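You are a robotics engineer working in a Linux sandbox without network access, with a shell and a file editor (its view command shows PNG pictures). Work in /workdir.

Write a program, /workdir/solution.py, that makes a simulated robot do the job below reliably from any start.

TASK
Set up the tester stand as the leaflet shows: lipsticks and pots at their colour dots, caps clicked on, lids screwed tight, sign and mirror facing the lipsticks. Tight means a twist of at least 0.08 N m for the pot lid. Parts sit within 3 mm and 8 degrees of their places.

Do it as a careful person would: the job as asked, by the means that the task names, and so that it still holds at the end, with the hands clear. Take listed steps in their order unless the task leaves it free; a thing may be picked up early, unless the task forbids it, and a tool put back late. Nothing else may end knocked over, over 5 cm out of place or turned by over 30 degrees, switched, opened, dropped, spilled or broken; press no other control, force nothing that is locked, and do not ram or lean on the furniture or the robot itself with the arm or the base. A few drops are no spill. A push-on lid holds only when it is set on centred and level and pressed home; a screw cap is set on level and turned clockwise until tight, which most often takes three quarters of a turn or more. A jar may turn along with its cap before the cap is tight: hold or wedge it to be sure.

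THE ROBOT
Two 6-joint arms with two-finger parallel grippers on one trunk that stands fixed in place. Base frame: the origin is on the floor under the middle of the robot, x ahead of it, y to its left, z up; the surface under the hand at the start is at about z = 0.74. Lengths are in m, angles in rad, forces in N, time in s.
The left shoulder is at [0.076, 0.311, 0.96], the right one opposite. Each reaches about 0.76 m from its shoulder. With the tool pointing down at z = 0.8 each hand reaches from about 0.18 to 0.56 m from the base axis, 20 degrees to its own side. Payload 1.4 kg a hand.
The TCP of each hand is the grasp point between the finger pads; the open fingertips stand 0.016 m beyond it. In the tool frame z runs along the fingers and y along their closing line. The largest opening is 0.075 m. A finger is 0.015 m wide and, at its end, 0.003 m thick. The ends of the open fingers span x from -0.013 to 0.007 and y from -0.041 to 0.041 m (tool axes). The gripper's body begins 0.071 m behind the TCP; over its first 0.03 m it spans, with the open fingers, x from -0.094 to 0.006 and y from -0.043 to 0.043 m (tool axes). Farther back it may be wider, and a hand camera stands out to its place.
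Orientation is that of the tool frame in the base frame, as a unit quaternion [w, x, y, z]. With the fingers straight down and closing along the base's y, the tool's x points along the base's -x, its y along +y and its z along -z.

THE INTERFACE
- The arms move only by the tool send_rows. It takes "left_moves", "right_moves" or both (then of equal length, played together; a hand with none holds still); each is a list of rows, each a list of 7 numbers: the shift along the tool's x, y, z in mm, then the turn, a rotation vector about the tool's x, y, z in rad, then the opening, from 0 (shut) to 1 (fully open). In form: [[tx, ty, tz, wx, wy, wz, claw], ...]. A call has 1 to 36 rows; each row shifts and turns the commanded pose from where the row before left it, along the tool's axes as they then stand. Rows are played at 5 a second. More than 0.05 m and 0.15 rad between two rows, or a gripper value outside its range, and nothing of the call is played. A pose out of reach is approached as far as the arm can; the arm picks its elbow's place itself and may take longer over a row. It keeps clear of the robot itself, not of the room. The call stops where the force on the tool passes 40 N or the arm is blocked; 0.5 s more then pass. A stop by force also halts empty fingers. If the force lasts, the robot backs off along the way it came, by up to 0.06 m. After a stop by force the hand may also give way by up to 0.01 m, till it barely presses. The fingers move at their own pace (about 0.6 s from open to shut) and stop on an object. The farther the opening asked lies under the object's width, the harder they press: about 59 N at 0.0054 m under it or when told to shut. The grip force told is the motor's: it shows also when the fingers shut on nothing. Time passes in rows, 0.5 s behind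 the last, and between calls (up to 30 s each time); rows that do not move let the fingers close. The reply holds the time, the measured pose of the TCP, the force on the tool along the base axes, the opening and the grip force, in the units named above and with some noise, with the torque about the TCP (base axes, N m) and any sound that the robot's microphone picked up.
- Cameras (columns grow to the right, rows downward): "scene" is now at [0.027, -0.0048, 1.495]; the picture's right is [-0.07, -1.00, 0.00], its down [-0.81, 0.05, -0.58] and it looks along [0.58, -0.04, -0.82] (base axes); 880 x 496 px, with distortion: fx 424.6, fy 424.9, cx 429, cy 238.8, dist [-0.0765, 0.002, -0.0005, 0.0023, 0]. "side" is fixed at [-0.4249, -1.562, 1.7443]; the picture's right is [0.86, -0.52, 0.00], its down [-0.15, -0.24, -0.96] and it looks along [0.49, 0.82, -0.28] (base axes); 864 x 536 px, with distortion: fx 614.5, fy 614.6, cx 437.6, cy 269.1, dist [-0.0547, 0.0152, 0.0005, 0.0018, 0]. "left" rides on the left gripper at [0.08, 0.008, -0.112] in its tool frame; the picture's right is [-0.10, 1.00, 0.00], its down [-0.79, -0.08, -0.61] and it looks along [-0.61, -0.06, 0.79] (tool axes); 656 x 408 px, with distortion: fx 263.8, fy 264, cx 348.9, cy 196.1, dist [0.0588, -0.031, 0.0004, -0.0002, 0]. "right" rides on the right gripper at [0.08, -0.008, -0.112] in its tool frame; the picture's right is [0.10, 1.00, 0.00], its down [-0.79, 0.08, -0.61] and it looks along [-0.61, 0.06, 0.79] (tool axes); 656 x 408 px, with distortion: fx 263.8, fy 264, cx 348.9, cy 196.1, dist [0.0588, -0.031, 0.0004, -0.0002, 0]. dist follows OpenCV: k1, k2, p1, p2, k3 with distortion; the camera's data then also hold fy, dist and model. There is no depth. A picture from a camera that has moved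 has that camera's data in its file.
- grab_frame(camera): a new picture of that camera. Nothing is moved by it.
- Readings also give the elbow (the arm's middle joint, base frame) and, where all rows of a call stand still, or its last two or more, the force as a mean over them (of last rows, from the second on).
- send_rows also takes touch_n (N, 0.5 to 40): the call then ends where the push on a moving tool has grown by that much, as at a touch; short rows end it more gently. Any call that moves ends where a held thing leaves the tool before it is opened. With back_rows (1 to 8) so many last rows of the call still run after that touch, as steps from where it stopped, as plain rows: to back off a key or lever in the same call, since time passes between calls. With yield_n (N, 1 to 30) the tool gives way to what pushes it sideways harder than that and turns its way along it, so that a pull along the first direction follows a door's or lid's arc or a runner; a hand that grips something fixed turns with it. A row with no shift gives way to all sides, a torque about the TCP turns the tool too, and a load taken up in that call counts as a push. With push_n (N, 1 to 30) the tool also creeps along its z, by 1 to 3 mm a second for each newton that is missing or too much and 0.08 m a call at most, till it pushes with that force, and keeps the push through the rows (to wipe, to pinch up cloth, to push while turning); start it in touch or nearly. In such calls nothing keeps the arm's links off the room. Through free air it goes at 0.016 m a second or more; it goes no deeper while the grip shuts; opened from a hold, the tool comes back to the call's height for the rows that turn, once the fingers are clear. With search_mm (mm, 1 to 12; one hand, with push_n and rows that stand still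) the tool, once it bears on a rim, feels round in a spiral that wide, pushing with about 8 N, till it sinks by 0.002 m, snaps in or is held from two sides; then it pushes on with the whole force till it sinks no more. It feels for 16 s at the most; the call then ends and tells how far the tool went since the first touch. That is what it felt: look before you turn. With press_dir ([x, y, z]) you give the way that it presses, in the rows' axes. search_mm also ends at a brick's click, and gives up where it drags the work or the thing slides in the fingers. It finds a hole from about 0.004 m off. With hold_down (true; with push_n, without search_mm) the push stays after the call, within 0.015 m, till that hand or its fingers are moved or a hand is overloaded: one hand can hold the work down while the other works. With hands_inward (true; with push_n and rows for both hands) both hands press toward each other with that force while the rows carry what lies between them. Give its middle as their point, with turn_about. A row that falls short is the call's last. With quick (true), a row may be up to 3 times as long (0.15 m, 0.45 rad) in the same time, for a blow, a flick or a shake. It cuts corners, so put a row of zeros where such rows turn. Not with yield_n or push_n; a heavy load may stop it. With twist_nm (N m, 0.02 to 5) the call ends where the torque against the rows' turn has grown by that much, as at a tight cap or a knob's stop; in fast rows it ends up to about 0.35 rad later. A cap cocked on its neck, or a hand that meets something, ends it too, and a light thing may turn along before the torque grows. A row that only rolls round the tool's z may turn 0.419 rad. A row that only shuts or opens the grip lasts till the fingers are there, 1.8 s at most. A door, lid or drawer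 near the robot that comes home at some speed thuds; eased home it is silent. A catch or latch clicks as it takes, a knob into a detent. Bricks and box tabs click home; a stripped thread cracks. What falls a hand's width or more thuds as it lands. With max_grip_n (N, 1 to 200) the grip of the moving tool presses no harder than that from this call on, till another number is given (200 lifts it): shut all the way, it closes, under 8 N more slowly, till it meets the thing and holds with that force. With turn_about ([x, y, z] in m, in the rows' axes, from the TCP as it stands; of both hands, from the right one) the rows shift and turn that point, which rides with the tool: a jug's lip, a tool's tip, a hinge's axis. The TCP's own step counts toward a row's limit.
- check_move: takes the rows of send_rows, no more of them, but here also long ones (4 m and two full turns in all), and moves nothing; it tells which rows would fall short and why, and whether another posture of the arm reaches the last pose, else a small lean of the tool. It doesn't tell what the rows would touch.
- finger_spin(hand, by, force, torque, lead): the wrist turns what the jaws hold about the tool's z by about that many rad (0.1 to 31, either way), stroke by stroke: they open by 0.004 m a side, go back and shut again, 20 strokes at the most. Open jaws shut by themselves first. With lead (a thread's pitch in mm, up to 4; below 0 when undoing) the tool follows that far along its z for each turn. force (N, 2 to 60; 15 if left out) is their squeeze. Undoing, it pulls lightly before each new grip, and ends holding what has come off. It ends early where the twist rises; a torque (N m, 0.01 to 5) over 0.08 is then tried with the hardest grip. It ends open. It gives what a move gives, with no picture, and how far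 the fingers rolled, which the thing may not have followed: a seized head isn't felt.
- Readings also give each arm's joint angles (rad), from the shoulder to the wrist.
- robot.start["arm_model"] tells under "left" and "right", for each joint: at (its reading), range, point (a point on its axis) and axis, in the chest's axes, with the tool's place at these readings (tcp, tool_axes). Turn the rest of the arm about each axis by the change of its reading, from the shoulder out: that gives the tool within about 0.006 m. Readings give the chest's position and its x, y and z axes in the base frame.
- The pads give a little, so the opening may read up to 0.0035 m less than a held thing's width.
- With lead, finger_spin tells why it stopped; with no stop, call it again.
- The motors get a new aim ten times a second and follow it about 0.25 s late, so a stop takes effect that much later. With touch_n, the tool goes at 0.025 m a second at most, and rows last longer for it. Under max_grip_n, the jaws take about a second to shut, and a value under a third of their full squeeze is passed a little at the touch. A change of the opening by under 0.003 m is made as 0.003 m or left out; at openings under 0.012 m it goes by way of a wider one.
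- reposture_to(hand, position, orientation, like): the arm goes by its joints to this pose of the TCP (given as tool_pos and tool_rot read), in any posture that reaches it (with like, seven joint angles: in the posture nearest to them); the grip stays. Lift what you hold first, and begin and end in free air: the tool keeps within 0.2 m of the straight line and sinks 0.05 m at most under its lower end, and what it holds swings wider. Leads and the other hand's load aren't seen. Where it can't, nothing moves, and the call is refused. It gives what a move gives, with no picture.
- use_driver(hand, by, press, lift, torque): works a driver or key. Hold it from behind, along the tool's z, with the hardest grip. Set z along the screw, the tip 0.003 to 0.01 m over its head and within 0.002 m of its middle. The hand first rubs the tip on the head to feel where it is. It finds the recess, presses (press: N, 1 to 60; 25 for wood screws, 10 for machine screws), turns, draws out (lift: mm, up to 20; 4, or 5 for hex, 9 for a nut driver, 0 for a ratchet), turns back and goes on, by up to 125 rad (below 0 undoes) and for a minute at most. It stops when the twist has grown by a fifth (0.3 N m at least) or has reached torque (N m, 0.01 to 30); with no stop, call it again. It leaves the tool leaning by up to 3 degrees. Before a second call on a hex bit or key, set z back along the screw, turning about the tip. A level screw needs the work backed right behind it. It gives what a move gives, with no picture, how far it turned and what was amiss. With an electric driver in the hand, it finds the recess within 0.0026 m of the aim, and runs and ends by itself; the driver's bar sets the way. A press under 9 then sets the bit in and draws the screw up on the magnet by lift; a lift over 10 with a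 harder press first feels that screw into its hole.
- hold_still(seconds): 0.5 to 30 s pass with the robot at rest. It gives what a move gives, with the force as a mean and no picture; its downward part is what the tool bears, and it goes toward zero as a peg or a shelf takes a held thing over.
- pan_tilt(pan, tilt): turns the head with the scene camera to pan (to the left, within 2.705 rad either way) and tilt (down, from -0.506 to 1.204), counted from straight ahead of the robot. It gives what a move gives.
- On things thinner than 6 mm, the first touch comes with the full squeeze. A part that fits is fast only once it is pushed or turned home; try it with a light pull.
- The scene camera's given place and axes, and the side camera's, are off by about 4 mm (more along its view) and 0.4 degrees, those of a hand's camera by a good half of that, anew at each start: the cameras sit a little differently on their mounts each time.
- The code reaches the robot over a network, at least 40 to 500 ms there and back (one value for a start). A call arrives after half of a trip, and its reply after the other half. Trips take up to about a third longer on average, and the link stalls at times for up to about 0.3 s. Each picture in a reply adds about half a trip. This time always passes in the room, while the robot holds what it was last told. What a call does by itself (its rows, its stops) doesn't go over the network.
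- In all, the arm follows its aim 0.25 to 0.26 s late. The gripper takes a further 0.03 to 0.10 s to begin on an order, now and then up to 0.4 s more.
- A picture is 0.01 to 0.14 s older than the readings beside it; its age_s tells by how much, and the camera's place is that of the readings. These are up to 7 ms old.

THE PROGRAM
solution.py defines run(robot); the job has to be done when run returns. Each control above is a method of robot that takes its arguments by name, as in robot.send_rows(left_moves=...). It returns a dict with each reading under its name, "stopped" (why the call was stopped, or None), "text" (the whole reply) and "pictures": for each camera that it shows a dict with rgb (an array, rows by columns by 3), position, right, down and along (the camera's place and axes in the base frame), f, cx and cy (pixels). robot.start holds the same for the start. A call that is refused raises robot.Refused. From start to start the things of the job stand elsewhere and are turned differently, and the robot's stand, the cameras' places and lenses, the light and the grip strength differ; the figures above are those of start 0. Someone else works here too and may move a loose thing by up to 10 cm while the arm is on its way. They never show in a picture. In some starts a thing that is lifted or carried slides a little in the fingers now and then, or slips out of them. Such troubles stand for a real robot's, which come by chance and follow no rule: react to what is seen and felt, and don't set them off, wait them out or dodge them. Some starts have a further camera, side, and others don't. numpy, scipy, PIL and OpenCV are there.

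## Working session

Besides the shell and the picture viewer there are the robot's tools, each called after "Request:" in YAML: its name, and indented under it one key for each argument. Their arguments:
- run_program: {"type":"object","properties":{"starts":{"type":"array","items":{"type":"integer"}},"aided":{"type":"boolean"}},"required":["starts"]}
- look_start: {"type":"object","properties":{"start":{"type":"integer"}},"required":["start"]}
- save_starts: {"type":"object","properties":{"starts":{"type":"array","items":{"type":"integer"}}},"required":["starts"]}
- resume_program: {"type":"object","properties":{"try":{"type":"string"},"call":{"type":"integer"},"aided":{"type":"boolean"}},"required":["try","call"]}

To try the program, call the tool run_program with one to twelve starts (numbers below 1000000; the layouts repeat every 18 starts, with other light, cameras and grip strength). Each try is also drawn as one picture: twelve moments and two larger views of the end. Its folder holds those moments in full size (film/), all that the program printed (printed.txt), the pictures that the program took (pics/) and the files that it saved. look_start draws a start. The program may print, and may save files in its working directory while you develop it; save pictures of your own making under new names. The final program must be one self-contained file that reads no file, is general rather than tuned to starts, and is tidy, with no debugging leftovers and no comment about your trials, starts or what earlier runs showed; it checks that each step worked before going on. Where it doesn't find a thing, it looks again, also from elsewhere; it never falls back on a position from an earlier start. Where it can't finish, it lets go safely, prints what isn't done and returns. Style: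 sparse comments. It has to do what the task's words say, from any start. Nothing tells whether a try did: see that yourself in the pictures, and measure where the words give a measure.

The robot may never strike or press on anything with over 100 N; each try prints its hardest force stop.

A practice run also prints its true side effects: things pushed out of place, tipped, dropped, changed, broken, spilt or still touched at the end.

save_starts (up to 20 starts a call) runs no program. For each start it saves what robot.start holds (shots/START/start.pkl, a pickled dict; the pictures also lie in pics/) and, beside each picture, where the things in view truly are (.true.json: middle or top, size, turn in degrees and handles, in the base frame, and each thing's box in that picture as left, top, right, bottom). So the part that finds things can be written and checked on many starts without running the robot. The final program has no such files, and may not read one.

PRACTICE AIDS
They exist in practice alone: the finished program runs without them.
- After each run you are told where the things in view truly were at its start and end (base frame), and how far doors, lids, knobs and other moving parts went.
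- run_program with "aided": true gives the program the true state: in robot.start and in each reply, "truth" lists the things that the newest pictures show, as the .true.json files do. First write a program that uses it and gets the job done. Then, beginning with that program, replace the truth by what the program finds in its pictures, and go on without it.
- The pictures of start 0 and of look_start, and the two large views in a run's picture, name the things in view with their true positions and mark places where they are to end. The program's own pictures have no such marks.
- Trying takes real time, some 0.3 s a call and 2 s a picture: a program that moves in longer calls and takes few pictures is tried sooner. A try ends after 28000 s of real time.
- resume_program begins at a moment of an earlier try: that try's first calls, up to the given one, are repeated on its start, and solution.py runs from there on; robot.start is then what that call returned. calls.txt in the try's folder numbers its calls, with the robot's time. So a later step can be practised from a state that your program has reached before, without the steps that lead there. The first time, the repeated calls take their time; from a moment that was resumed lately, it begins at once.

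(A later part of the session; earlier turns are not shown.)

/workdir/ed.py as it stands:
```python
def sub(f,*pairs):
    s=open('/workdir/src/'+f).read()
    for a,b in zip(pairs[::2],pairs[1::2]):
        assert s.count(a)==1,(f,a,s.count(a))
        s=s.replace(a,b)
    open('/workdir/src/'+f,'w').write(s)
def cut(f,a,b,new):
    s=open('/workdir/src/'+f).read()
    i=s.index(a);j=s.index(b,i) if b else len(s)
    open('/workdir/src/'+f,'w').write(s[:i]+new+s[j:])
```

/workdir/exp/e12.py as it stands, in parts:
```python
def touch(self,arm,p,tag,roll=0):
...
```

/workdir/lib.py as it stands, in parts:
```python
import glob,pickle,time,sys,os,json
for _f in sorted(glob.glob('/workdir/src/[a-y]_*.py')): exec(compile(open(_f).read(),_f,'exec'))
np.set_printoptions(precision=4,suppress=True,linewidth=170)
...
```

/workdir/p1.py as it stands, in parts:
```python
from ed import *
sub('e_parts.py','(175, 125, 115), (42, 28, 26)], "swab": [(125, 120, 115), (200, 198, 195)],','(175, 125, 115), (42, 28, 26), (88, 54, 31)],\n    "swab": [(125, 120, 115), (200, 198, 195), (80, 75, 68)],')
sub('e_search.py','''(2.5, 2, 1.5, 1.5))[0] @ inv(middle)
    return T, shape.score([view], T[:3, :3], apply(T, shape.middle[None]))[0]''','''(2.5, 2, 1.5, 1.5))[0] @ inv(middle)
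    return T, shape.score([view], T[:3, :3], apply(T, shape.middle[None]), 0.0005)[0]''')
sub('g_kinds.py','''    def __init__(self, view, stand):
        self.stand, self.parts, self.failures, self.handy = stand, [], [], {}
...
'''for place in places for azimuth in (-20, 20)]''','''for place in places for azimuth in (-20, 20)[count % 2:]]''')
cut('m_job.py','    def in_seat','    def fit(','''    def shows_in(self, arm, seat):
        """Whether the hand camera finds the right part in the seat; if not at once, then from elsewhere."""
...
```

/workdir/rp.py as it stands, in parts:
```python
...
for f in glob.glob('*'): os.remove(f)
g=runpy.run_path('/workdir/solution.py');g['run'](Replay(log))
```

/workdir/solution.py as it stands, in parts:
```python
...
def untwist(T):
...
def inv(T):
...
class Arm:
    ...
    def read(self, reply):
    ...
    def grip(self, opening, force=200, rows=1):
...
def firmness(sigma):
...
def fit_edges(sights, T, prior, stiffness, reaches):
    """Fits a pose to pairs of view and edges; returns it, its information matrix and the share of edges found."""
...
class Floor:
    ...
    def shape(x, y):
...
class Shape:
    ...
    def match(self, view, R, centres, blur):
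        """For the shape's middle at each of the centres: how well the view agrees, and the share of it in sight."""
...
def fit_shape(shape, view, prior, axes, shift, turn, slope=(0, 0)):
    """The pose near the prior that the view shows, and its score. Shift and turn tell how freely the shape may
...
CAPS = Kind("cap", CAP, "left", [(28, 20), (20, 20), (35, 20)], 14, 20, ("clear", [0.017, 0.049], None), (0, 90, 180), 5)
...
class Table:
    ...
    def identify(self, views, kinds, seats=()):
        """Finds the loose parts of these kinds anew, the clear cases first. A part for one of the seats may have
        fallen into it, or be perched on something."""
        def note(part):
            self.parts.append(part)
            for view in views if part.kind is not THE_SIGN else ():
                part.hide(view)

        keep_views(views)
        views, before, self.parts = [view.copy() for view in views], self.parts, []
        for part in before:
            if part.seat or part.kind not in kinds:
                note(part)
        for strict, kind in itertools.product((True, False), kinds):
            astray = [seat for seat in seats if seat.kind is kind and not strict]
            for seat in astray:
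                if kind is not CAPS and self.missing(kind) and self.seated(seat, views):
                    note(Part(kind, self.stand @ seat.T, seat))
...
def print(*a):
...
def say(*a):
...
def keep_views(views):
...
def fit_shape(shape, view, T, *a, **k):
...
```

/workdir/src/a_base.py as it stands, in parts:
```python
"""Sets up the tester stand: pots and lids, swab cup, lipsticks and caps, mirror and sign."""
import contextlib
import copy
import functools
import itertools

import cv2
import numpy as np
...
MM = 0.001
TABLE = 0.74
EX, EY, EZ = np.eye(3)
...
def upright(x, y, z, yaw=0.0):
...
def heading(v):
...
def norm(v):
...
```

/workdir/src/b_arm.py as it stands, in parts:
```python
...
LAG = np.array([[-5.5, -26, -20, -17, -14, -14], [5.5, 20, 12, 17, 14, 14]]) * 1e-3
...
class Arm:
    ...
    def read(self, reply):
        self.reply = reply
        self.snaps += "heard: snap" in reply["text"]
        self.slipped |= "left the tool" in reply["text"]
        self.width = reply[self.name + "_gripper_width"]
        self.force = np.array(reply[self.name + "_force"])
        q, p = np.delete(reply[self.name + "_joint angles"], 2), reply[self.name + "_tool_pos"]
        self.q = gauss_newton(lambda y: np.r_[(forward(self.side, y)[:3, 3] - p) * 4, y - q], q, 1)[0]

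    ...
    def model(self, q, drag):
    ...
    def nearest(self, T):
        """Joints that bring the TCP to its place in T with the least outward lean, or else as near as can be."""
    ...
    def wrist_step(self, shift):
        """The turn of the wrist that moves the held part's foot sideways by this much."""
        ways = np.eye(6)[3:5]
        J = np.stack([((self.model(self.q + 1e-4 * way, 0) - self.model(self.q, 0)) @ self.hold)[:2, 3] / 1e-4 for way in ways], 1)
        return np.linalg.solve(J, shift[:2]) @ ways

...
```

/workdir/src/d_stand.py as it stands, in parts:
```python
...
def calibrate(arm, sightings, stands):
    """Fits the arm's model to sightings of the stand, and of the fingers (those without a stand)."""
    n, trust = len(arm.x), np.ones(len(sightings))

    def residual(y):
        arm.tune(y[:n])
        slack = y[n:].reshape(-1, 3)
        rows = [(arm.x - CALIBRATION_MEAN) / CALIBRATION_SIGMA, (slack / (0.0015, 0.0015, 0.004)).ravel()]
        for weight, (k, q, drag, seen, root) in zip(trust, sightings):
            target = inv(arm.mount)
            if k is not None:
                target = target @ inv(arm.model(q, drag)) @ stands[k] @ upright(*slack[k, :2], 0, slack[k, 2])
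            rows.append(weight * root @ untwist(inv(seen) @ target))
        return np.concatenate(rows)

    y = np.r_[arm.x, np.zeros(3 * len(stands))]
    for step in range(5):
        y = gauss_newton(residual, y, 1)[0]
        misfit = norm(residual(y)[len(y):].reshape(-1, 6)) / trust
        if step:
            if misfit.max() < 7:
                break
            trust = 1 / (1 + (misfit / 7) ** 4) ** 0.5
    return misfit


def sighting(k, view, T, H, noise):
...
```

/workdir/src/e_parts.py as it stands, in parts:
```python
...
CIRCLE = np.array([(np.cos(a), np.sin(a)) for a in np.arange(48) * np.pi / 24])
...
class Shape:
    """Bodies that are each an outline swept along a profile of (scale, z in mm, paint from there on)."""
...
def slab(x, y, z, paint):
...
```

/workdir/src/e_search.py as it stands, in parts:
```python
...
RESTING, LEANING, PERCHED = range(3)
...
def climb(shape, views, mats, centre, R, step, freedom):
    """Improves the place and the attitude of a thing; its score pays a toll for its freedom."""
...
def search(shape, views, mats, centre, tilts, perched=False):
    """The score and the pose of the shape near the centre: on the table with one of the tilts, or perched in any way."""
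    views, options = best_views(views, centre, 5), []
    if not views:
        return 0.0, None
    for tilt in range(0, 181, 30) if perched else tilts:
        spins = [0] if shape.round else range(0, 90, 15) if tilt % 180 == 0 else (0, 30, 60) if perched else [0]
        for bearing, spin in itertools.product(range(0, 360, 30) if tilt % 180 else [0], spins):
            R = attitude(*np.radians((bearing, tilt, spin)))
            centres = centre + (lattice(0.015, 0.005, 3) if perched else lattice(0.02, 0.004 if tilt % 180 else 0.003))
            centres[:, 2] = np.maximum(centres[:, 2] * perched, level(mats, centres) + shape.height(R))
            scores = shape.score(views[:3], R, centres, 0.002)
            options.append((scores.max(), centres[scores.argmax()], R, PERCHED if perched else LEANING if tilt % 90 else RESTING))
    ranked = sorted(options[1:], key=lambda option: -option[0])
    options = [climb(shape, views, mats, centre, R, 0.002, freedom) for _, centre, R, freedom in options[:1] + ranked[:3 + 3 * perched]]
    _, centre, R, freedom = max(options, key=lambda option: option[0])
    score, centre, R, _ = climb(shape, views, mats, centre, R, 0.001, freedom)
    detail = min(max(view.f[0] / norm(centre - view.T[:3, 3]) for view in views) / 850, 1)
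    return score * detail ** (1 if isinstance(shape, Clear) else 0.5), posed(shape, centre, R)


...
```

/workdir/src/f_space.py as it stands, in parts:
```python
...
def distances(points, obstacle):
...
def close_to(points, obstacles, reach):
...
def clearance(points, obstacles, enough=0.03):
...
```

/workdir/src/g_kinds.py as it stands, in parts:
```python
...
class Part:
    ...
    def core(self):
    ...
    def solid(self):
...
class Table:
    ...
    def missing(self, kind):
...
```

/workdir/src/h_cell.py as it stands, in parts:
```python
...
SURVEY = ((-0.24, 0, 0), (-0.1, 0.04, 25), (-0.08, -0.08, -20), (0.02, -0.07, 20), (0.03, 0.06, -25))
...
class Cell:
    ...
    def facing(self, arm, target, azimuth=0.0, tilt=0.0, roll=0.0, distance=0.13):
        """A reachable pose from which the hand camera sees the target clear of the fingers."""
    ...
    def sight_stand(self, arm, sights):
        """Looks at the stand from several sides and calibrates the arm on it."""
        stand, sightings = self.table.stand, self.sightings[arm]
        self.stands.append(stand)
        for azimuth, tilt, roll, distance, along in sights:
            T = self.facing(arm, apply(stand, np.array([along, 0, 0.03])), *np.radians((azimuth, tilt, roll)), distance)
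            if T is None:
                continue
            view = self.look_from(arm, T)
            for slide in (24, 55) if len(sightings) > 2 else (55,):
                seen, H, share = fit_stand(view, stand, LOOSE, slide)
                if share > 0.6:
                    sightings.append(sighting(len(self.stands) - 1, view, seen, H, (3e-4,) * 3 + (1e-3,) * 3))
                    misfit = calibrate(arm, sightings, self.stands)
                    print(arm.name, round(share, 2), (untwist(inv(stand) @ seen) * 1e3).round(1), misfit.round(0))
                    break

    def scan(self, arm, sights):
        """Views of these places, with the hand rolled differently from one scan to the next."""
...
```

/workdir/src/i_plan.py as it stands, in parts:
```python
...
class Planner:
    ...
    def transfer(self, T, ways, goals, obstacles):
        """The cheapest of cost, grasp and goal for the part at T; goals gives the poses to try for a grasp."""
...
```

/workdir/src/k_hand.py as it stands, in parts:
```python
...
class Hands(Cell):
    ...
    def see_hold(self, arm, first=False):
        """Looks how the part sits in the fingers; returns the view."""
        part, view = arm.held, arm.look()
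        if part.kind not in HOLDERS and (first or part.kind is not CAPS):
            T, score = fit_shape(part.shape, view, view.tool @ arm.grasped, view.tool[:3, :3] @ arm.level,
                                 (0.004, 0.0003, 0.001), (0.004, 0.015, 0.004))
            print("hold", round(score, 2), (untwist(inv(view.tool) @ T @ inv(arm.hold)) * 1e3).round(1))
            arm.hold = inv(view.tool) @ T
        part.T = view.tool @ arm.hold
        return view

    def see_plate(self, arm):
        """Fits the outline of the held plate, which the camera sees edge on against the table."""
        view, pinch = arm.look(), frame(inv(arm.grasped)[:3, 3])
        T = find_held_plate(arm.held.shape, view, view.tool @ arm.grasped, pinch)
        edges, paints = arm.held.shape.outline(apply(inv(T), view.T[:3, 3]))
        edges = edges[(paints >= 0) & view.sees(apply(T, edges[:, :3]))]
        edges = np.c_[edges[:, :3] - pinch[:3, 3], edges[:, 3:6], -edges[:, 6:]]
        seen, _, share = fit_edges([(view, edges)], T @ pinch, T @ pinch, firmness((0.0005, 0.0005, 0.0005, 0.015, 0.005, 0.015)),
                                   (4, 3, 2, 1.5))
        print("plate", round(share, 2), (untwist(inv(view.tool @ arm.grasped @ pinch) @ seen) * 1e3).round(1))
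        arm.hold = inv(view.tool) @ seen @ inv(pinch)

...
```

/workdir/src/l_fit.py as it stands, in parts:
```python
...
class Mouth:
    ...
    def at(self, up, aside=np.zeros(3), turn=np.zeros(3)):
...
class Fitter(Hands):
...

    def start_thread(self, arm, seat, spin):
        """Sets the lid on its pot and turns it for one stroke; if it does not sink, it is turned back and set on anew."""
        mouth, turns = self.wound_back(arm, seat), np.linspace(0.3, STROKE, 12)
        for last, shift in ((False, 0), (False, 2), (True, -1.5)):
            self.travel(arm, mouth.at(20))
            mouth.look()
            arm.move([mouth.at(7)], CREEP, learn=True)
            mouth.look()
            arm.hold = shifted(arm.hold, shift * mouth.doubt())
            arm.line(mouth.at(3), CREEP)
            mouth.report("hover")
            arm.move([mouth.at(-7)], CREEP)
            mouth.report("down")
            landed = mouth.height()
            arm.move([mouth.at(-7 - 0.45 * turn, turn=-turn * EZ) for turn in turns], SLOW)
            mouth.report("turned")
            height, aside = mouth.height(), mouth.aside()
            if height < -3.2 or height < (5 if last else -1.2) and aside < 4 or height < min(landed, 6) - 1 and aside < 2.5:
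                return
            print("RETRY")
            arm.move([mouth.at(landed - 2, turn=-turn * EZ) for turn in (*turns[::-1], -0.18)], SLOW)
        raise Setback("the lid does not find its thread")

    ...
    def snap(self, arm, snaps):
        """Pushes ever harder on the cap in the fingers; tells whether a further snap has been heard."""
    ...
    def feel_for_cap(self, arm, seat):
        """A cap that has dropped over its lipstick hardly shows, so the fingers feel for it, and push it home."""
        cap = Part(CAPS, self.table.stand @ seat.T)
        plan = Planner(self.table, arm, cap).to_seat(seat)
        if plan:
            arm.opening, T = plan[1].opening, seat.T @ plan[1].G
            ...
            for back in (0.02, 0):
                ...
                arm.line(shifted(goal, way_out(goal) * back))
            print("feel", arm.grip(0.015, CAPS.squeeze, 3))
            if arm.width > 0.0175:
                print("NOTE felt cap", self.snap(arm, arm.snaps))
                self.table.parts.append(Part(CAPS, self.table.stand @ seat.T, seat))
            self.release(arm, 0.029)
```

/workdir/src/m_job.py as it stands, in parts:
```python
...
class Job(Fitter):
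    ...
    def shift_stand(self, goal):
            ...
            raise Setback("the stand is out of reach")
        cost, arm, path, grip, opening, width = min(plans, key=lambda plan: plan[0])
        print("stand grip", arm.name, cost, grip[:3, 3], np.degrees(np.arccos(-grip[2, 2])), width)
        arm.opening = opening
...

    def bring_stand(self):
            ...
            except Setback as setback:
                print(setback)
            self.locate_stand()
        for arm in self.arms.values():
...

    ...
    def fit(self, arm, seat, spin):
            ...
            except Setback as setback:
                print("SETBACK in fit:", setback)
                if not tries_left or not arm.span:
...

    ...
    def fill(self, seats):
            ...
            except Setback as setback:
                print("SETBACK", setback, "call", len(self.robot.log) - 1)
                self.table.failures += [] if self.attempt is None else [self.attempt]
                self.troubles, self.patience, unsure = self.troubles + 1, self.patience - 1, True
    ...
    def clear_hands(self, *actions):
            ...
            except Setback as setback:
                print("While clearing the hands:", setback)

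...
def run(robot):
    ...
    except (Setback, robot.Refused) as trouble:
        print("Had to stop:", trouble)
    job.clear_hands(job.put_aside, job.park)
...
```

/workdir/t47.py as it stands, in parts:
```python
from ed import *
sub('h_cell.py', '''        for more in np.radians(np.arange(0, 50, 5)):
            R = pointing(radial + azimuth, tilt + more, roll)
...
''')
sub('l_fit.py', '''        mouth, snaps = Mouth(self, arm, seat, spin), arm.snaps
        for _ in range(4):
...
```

```bash
cd /workdir && python - <<'E'
from ed import *
sub('h_cell.py','''                    misfit = calibrate(arm, sightings, self.stands)
                    print(arm.name, round(share, 2), (untwist(inv(stand) @ seen) * 1e3).round(1), misfit.round(0))
''','''                    calibrate(arm, sightings, self.stands)
                    print(arm.name, round(share, 2), (untwist(inv(stand) @ seen) * 1e3).round(1))
''')
sub('d_stand.py','''** 0.5
    return misfit
''','''** 0.5
''')
sub('k_hand.py','''            T, score = fit_shape(part.shape, view, view.tool @ arm.grasped, view.tool[:3, :3] @ arm.level,
                                 (0.004, 0.0003, 0.001), (0.004, 0.015, 0.004))
            print("hold", round(score, 2), (untwist''','''            T, _ = fit_shape(part.shape, view, view.tool @ arm.grasped, view.tool[:3, :3] @ arm.level,
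                             (0.004, 0.0003, 0.001), (0.004, 0.015, 0.004))
            print("hold", round(_, 2), (untwist''',
'''        seen, _, share = fit_edges([(view, edges)], T @ pinch, T @ pinch, firmness((0.0005, 0.0005, 0.0005, 0.015, 0.005, 0.015)),
                                   (4, 3, 2, 1.5))
        print("plate", round(share, 2), (untwist''','''        stiffness = firmness((0.0005, 0.0005, 0.0005, 0.015, 0.005, 0.015))
        seen = fit_edges([(view, edges)], T @ pinch, T @ pinch, stiffness, (4, 3, 2, 1.5))[0]
        print("plate", (untwist''')
sub('l_fit.py','''            print("feel", arm.grip(0.015, CAPS.squeeze, 3))
            if arm.width > 0.0175:
                print("NOTE felt cap", self.snap(arm, arm.snaps))
''','''            if arm.grip(0.015, CAPS.squeeze, 3) > 0.0175:
                print("NOTE felt cap")
                self.snap(arm, arm.snaps)
''')
sub('m_job.py','''        cost, arm, path, grip, opening, width = min(plans''','''        _, arm, path, grip, opening, width = min(plans''','arm.name, cost, grip[:3, 3]','arm.name, _, grip[:3, 3]',
'''                print(setback)
''','''                say("Setback:", setback)
''','print("SETBACK in fit:", setback)','say("Setback:", setback)',
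'''                print("SETBACK", setback, "call", len(self.robot.log) - 1)
''','''                say("Setback:", setback)
                print("SETBACK call", len(self.robot.log) - 1)
''','print("While clearing','say("While clearing','print("Had to stop:"','say("Had to stop:"')
E
cat > mkfinal.py <<'E'
import glob,re,ast,sys
parts=[]
for f in sorted(glob.glob('/workdir/src/[a-y]_*.py')):
    s=open(f).read()
    s=re.sub(r'\n    def report\(self, tag\):\n.*\n','',s)
    s=s.replace('        keep_views(views)\n','')
    keep=[l for l in s.split('\n') if not re.match(r'\s*(if [^:]*: )?(print|mark|mouth\.report)\(',l)]
    parts.append('\n'.join(keep).strip('\n'))
s='\n\n\n'.join(parts).replace('say(','print(')+'\n'
ast.parse(s)
open(sys.argv[1] if len(sys.argv)>1 else '/workdir/solution.py','w').write(s)
E
python mkfinal.py /tmp/final.py; wc -l /tmp/final.py; grep -n "print(\|\.log\b\|clock\|truth\|open(" /tmp/final.py | grep -v np.log; python -m pyflakes /tmp/final.py; python -m pycodestyle --max-line-length=140 /tmp/final.py | head; awk '{l=length($0); if(l>130)n++; if(l>120)m++; if(l>140) print NR": "l} END{print n,m}' /tmp/final.py
```

```text
2414 /tmp/final.py
2231:                print("Setback:", setback)
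2249:                print("Setback:", setback)
2377:                print("Setback:", setback)
2394:                print("While clearing the hands:", setback)
2412:        print("Had to stop:", trouble)
2414:    print("Not done: " + "; ".join(job.undone()) if job.undone() else "The tester stand is set up.")
1122: 148
2008: 146
2035: 141
16 55
python3.13: No module named pyflakes
python3.13: No module named pycodestyle
```

```bash
cd /workdir && cat > lint.py <<'E'
import ast,sys,re,collections
src=open(sys.argv[1]).read();t=ast.parse(src)
loads=collections.Counter(n.id for n in ast.walk(t) if isinstance(n,ast.Name) and isinstance(n.ctx,ast.Load))
attrs=collections.Counter(n.attr for n in ast.walk(t) if isinstance(n,ast.Attribute) and isinstance(n.ctx,ast.Load))
for n in ast.walk(t):
    if isinstance(n,ast.FunctionDef):
        if not loads[n.name] and not attrs[n.name] and not n.name.startswith('__') and n.name!='run': print('unused def',n.name)
        l={x.id for x in ast.walk(n) if isinstance(x,ast.Name) and isinstance(x.ctx,ast.Load)}
        for x in ast.walk(n):
            if isinstance(x,ast.Name) and isinstance(x.ctx,ast.Store) and x.id not in l and x.id!='_': print('unused var',n.name,x.id,x.lineno)
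        for a in n.args.args:
            if a.arg not in l and a.arg!='self': print('unused arg',n.name,a.arg)
    if isinstance(n,ast.Attribute) and isinstance(n.ctx,ast.Store) and not attrs[n.attr]: print('unused attr',n.attr,n.lineno)
for n in t.body:
    if isinstance(n,ast.Assign):
        for x in ast.walk(n):
            if isinstance(x,ast.Name) and isinstance(x.ctx,ast.Store) and not loads[x.id]: print('unused global',x.id)
import builtins
defined={x.id for x in ast.walk(t) if isinstance(x,ast.Name) and isinstance(x.ctx,ast.Store)}|{x.name for x in ast.walk(t) if isinstance(x,(ast.FunctionDef,ast.ClassDef))}|{x.arg for x in ast.walk(t) if isinstance(x,ast.arg)}|{a.asname or a.name for x in ast.walk(t) if isinstance(x,(ast.Import,ast.ImportFrom)) for a in x.names}|{x.name for x in ast.walk(t) if isinstance(x,ast.ExceptHandler)}
print('undefined',[k for k in loads if k not in defined and not hasattr(builtins,k)])
for i,l in enumerate(src.split('\n'),1):
    if len(l)>130: print(i,len(l),l.strip())
E
python lint.py /tmp/final.py
```

```text
unused var paint_table row 680
unused var paint_table row 685
unused arg start_thread spin
unused attr reply 149
unused attr force 153
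undefined []
267 136 self.lag = np.clip(self.lag + 0.35 * np.array([run < -0.006, run > 0.006]) * change, LAG - 0.7 * LAG[1], LAG + 0.7 * LAG[1])
289 131 J = np.stack([((self.model(self.q + 1e-4 * way, 0) - self.model(self.q, 0)) @ self.hold)[:2, 3] / 1e-4 for way in ways], 1)
866 131 return Shape(slab(35.6, 35.6, 27, shade), (CIRCLE, [(14.8, 27, shade), (13.6, 34.6, shade), (12.4, 35.6, "white"), (0, 35.6)]))
981 133 turns = (not shape.round or abs(R[2, 2]) < 0.9999, freedom > RESTING, freedom == PERCHED, freedom == PERCHED and not shape.round)
1007 136 options = [climb(shape, views, mats, centre, R, 0.002, freedom) for _, centre, R, freedom in options[:1] + ranked[:3 + 3 * perched]]
1122 148 return np.any([np.zeros(len(points))] + [(distances(rays, obstacle) < 0).any(1) for obstacle in close_to(rays.reshape(-1, 3), obstacles, 0)], 0)
1135 131 POTS = [Kind(shade + " pot", pot(shade), "right", [(23, 35.6), (12, 35.6), (34, 29)], 30, 30, (shade, [0.025], None), (0, 90, 180))
1200 135 if (norm(miss - 4 * MM * EZ) < 0.008 and off[2, 2] > 0.94) if seat.beneath else (norm(miss) < 0.004 and off[2, 2] > 0.985):
1216 131 self.bins = [find_fixture(view, BIN, apply(mat, np.array([x, -0.035, 0])), 0.008) for mat, x in zip(mats, (-0.241, 0.241))]
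1308 133 if self.missing(kind) and (part.seat or clearance(part.core()[1:], [other.solid() for other in self.parts]) > 0.002):
1558 134 T = self.facing(arm, np.array([x, y, TABLE + 0.01]), np.radians(azimuth) * arm.side, roll=roll * (-1) ** k, distance=0.15)
1566 131 views = self.scan(arm, [(x + ahead, y - outward * arm.side, azimuth) for ahead, outward, azimuth in SURVEY] + list(sights))
1762 136 found = self.transfer(self.part.T, ways, lambda grasp: [T @ upright(0, 0, 0, -heading(grasp.square[:3, 2])) for T in poses],
2008 146 for more, quarters, share in itertools.product((0, 0.8, -0.8, 1.6, -1.6) if arm.held.shape.round else (0,), (0, 2, 1, -1), (1, 0.6, 0.3)):
2020 138 cost = 0.1 * (quarters != 0) + 0.1 * (quarters % 2) + 0.15 * abs(more) + 0.15 * sum(side @ other > 0.9 for other in tried)
2035 141 shove, down = arm.wrist_step(vigour * arm.width * side), arm.nearest(mouth.at(-1, turn=tip)) - arm.nearest(mouth.at(0, turn=tip))
```

```bash
cd /workdir && python - <<'E'
from ed import *
sub('b_arm.py','''            self.lag = np.clip(self.lag + 0.35 * np.array([run < -0.006, run > 0.006]) * change, LAG - 0.7 * LAG[1], LAG + 0.7 * LAG[1])
''','''            moved = np.array([run < -0.006, run > 0.006])
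            self.lag = np.clip(self.lag + 0.35 * moved * change, LAG - 0.7 * LAG[1], LAG + 0.7 * LAG[1])
''','''        ways = np.eye(6)[3:5]
        J = np.stack([((self.model(self.q + 1e-4 * way, 0) - self.model(self.q, 0)) @ self.hold)[:2, 3] / 1e-4 for way in ways], 1)
''','''        ways, here = np.eye(6)[3:5], self.model(self.q, 0)
        J = np.stack([((self.model(self.q + 1e-4 * way, 0) - here) @ self.hold)[:2, 3] / 1e-4 for way in ways], 1)
''','''        self.reply = reply
''','''        self.reply = reply  # dev
''','''        self.force = np.array(reply[self.name + "_force"])
''','''        self.force = np.array(reply[self.name + "_force"])  # dev
''')
sub('e_parts.py','''    return Shape(slab(35.6, 35.6, 27, shade), (CIRCLE, [(14.8, 27, shade), (13.6, 34.6, shade), (12.4, 35.6, "white"), (0, 35.6)]))
''','''    neck = CIRCLE, [(14.8, 27, shade), (13.6, 34.6, shade), (12.4, 35.6, "white"), (0, 35.6)]
    return Shape(slab(35.6, 35.6, 27, shade), neck)
''')
sub('e_search.py','''    turns = (not shape.round or abs(R[2, 2]) < 0.9999, freedom > RESTING, freedom == PERCHED, freedom == PERCHED and not shape.round)
''','''    turns = (not shape.round or abs(R[2, 2]) < 0.9999, freedom > RESTING, freedom == PERCHED,
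             freedom == PERCHED and not shape.round)
''','''    ranked = sorted(options[1:], key=lambda option: -option[0])
    options = [climb(shape, views, mats, centre, R, 0.002, freedom) for _, centre, R, freedom in options[:1] + ranked[:3 + 3 * perched]]
''','''    options = options[:1] + sorted(options[1:], key=lambda option: -option[0])[:3 + 3 * perched]
    options = [climb(shape, views, mats, centre, R, 0.002, freedom) for _, centre, R, freedom in options]
''')
sub('f_space.py','''    return np.any([np.zeros(len(points))] + [(distances(rays, obstacle) < 0).any(1) for obstacle in close_to(rays.reshape(-1, 3), obstacles, 0)], 0)
''','''    hits = [(distances(rays, obstacle) < 0).any(1) for obstacle in close_to(rays.reshape(-1, 3), obstacles, 0)]
    return np.any([np.zeros(len(points))] + hits, 0)
''')
sub('g_kinds.py','''(34, 29)], 30, 30, (shade, [0.025], None), (0, 90, 180))
''','''(34, 29)], 30, 30,
             (shade, [0.025], None), (0, 90, 180))
''','''            if (norm(miss - 4 * MM * EZ) < 0.008 and off[2, 2] > 0.94) if seat.beneath else (norm(miss) < 0.004 and off[2, 2] > 0.985):
''','''            high, near, straight = (4 * MM, 8 * MM, 0.94) if seat.beneath else (0, 4 * MM, 0.985)
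            if norm(miss - high * EZ) < near and off[2, 2] > straight:
''','''0.008) for mat, x in zip(mats, (-0.241, 0.241))]
''','''0.008)
                     for mat, x in zip(mats, (-0.241, 0.241))]
''','''                if self.missing(kind) and (part.seat or clearance(part.core()[1:], [other.solid() for other in self.parts]) > 0.002):
''','''                apart = clearance(part.core()[1:], [other.solid() for other in self.parts]) > 0.002
                if self.missing(kind) and (part.seat or apart):
''')
sub('h_cell.py','''            T = self.facing(arm, np.array([x, y, TABLE + 0.01]), np.radians(azimuth) * arm.side, roll=roll * (-1) ** k, distance=0.15)
''','''            T = self.facing(arm, np.array([x, y, TABLE + 0.01]), np.radians(azimuth) * arm.side, 0, roll * (-1) ** k, 0.15)
''','''        views = self.scan(arm, [(x + ahead, y - outward * arm.side, azimuth) for ahead, outward, azimuth in SURVEY] + list(sights))
''','''        usual = [(x + ahead, y - outward * arm.side, azimuth) for ahead, outward, azimuth in SURVEY]
        views = self.scan(arm, usual + list(sights))
''')
sub('i_plan.py','''            found = self.transfer(self.part.T, ways, lambda grasp: [T @ upright(0, 0, 0, -heading(grasp.square[:3, 2])) for T in poses],
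                                  self.obstacles)
''','''            found = self.transfer(
                self.part.T, ways, lambda grasp: [T @ upright(0, 0, 0, -heading(grasp.square[:3, 2])) for T in poses],
                self.obstacles)
''')
sub('l_fit.py','''        for more, quarters, share in itertools.product((0, 0.8, -0.8, 1.6, -1.6) if arm.held.shape.round else (0,), (0, 2, 1, -1), (1, 0.6, 0.3)):
''','''        spins = (0, 0.8, -0.8, 1.6, -1.6) if arm.held.shape.round else (0,)
        for more, quarters, share in itertools.product(spins, (0, 2, 1, -1), (1, 0.6, 0.3)):
''','''                cost = 0.1 * (quarters != 0) + 0.1 * (quarters % 2) + 0.15 * abs(more) + 0.15 * sum(side @ other > 0.9 for other in tried)
''','''                repeats = sum(side @ other > 0.9 for other in tried)
                cost = 0.1 * (quarters != 0) + 0.1 * (quarters % 2) + 0.15 * abs(more) + 0.15 * repeats
''','''            shove, down = arm.wrist_step(vigour * arm.width * side), arm.nearest(mouth.at(-1, turn=tip)) - arm.nearest(mouth.at(0, turn=tip))
''','''            shove = arm.wrist_step(vigour * arm.width * side)
            down = arm.nearest(mouth.at(-1, turn=tip)) - arm.nearest(mouth.at(0, turn=tip))
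''','def start_thread(self, arm, seat, spin):','def start_thread(self, arm, seat, _):')
sub('a_base.py','''"""Sets up the tester stand: pots and lids, swab cup, lipsticks and caps, mirror and sign."""
''','''"""Sets up the tester stand: pots and lids, swab cup, lipsticks and caps, mirror and sign.

The stand is drawn to where both arms reach it from above, and serves to calibrate them. Parts are found by matching
their shapes and colours in several pictures, stood up if they lie, and seated by sight and touch. Poses are 4 x 4
matrices in the base frame; lengths are in m unless they are said to be in mm.
"""
''')
E
sed -i "s/keep=\[l for l in s.split('\\\\n') if not/keep=[l for l in s.split('\\\\n') if not l.endswith('# dev') and not/" mkfinal.py; grep keep= mkfinal.py; python mkfinal.py && python lint.py solution.py; wc -l solution.py; grep -n "dev" solution.py; python -c "import solution"; mkdir -p old/v54 && cp src/*.py old/v54/ && cp solution.py old/v54/final.txt
```

```text
    keep=[l for l in s.split('\n') if not l.endswith('# dev') and not re.match(r'\s*(if [^:]*: )?(print|mark|mouth\.report)\(',l)]
unused var paint_table row 684
unused var paint_table row 689
unused arg start_thread _
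undefined []
2430 solution.py
```

```bash
cd /workdir && wc -l solution.py && python lint.py solution.py && ls runs | tail -5 && md5sum solution.py
```

```text
2430 solution.py
unused var paint_table row 684
unused var paint_table row 689
unused arg start_thread _
undefined []
052_start67
052_start68
052_start70
053_start57
999_replay
636f557e6e3285347bbd54c4844624b0  solution.py
```

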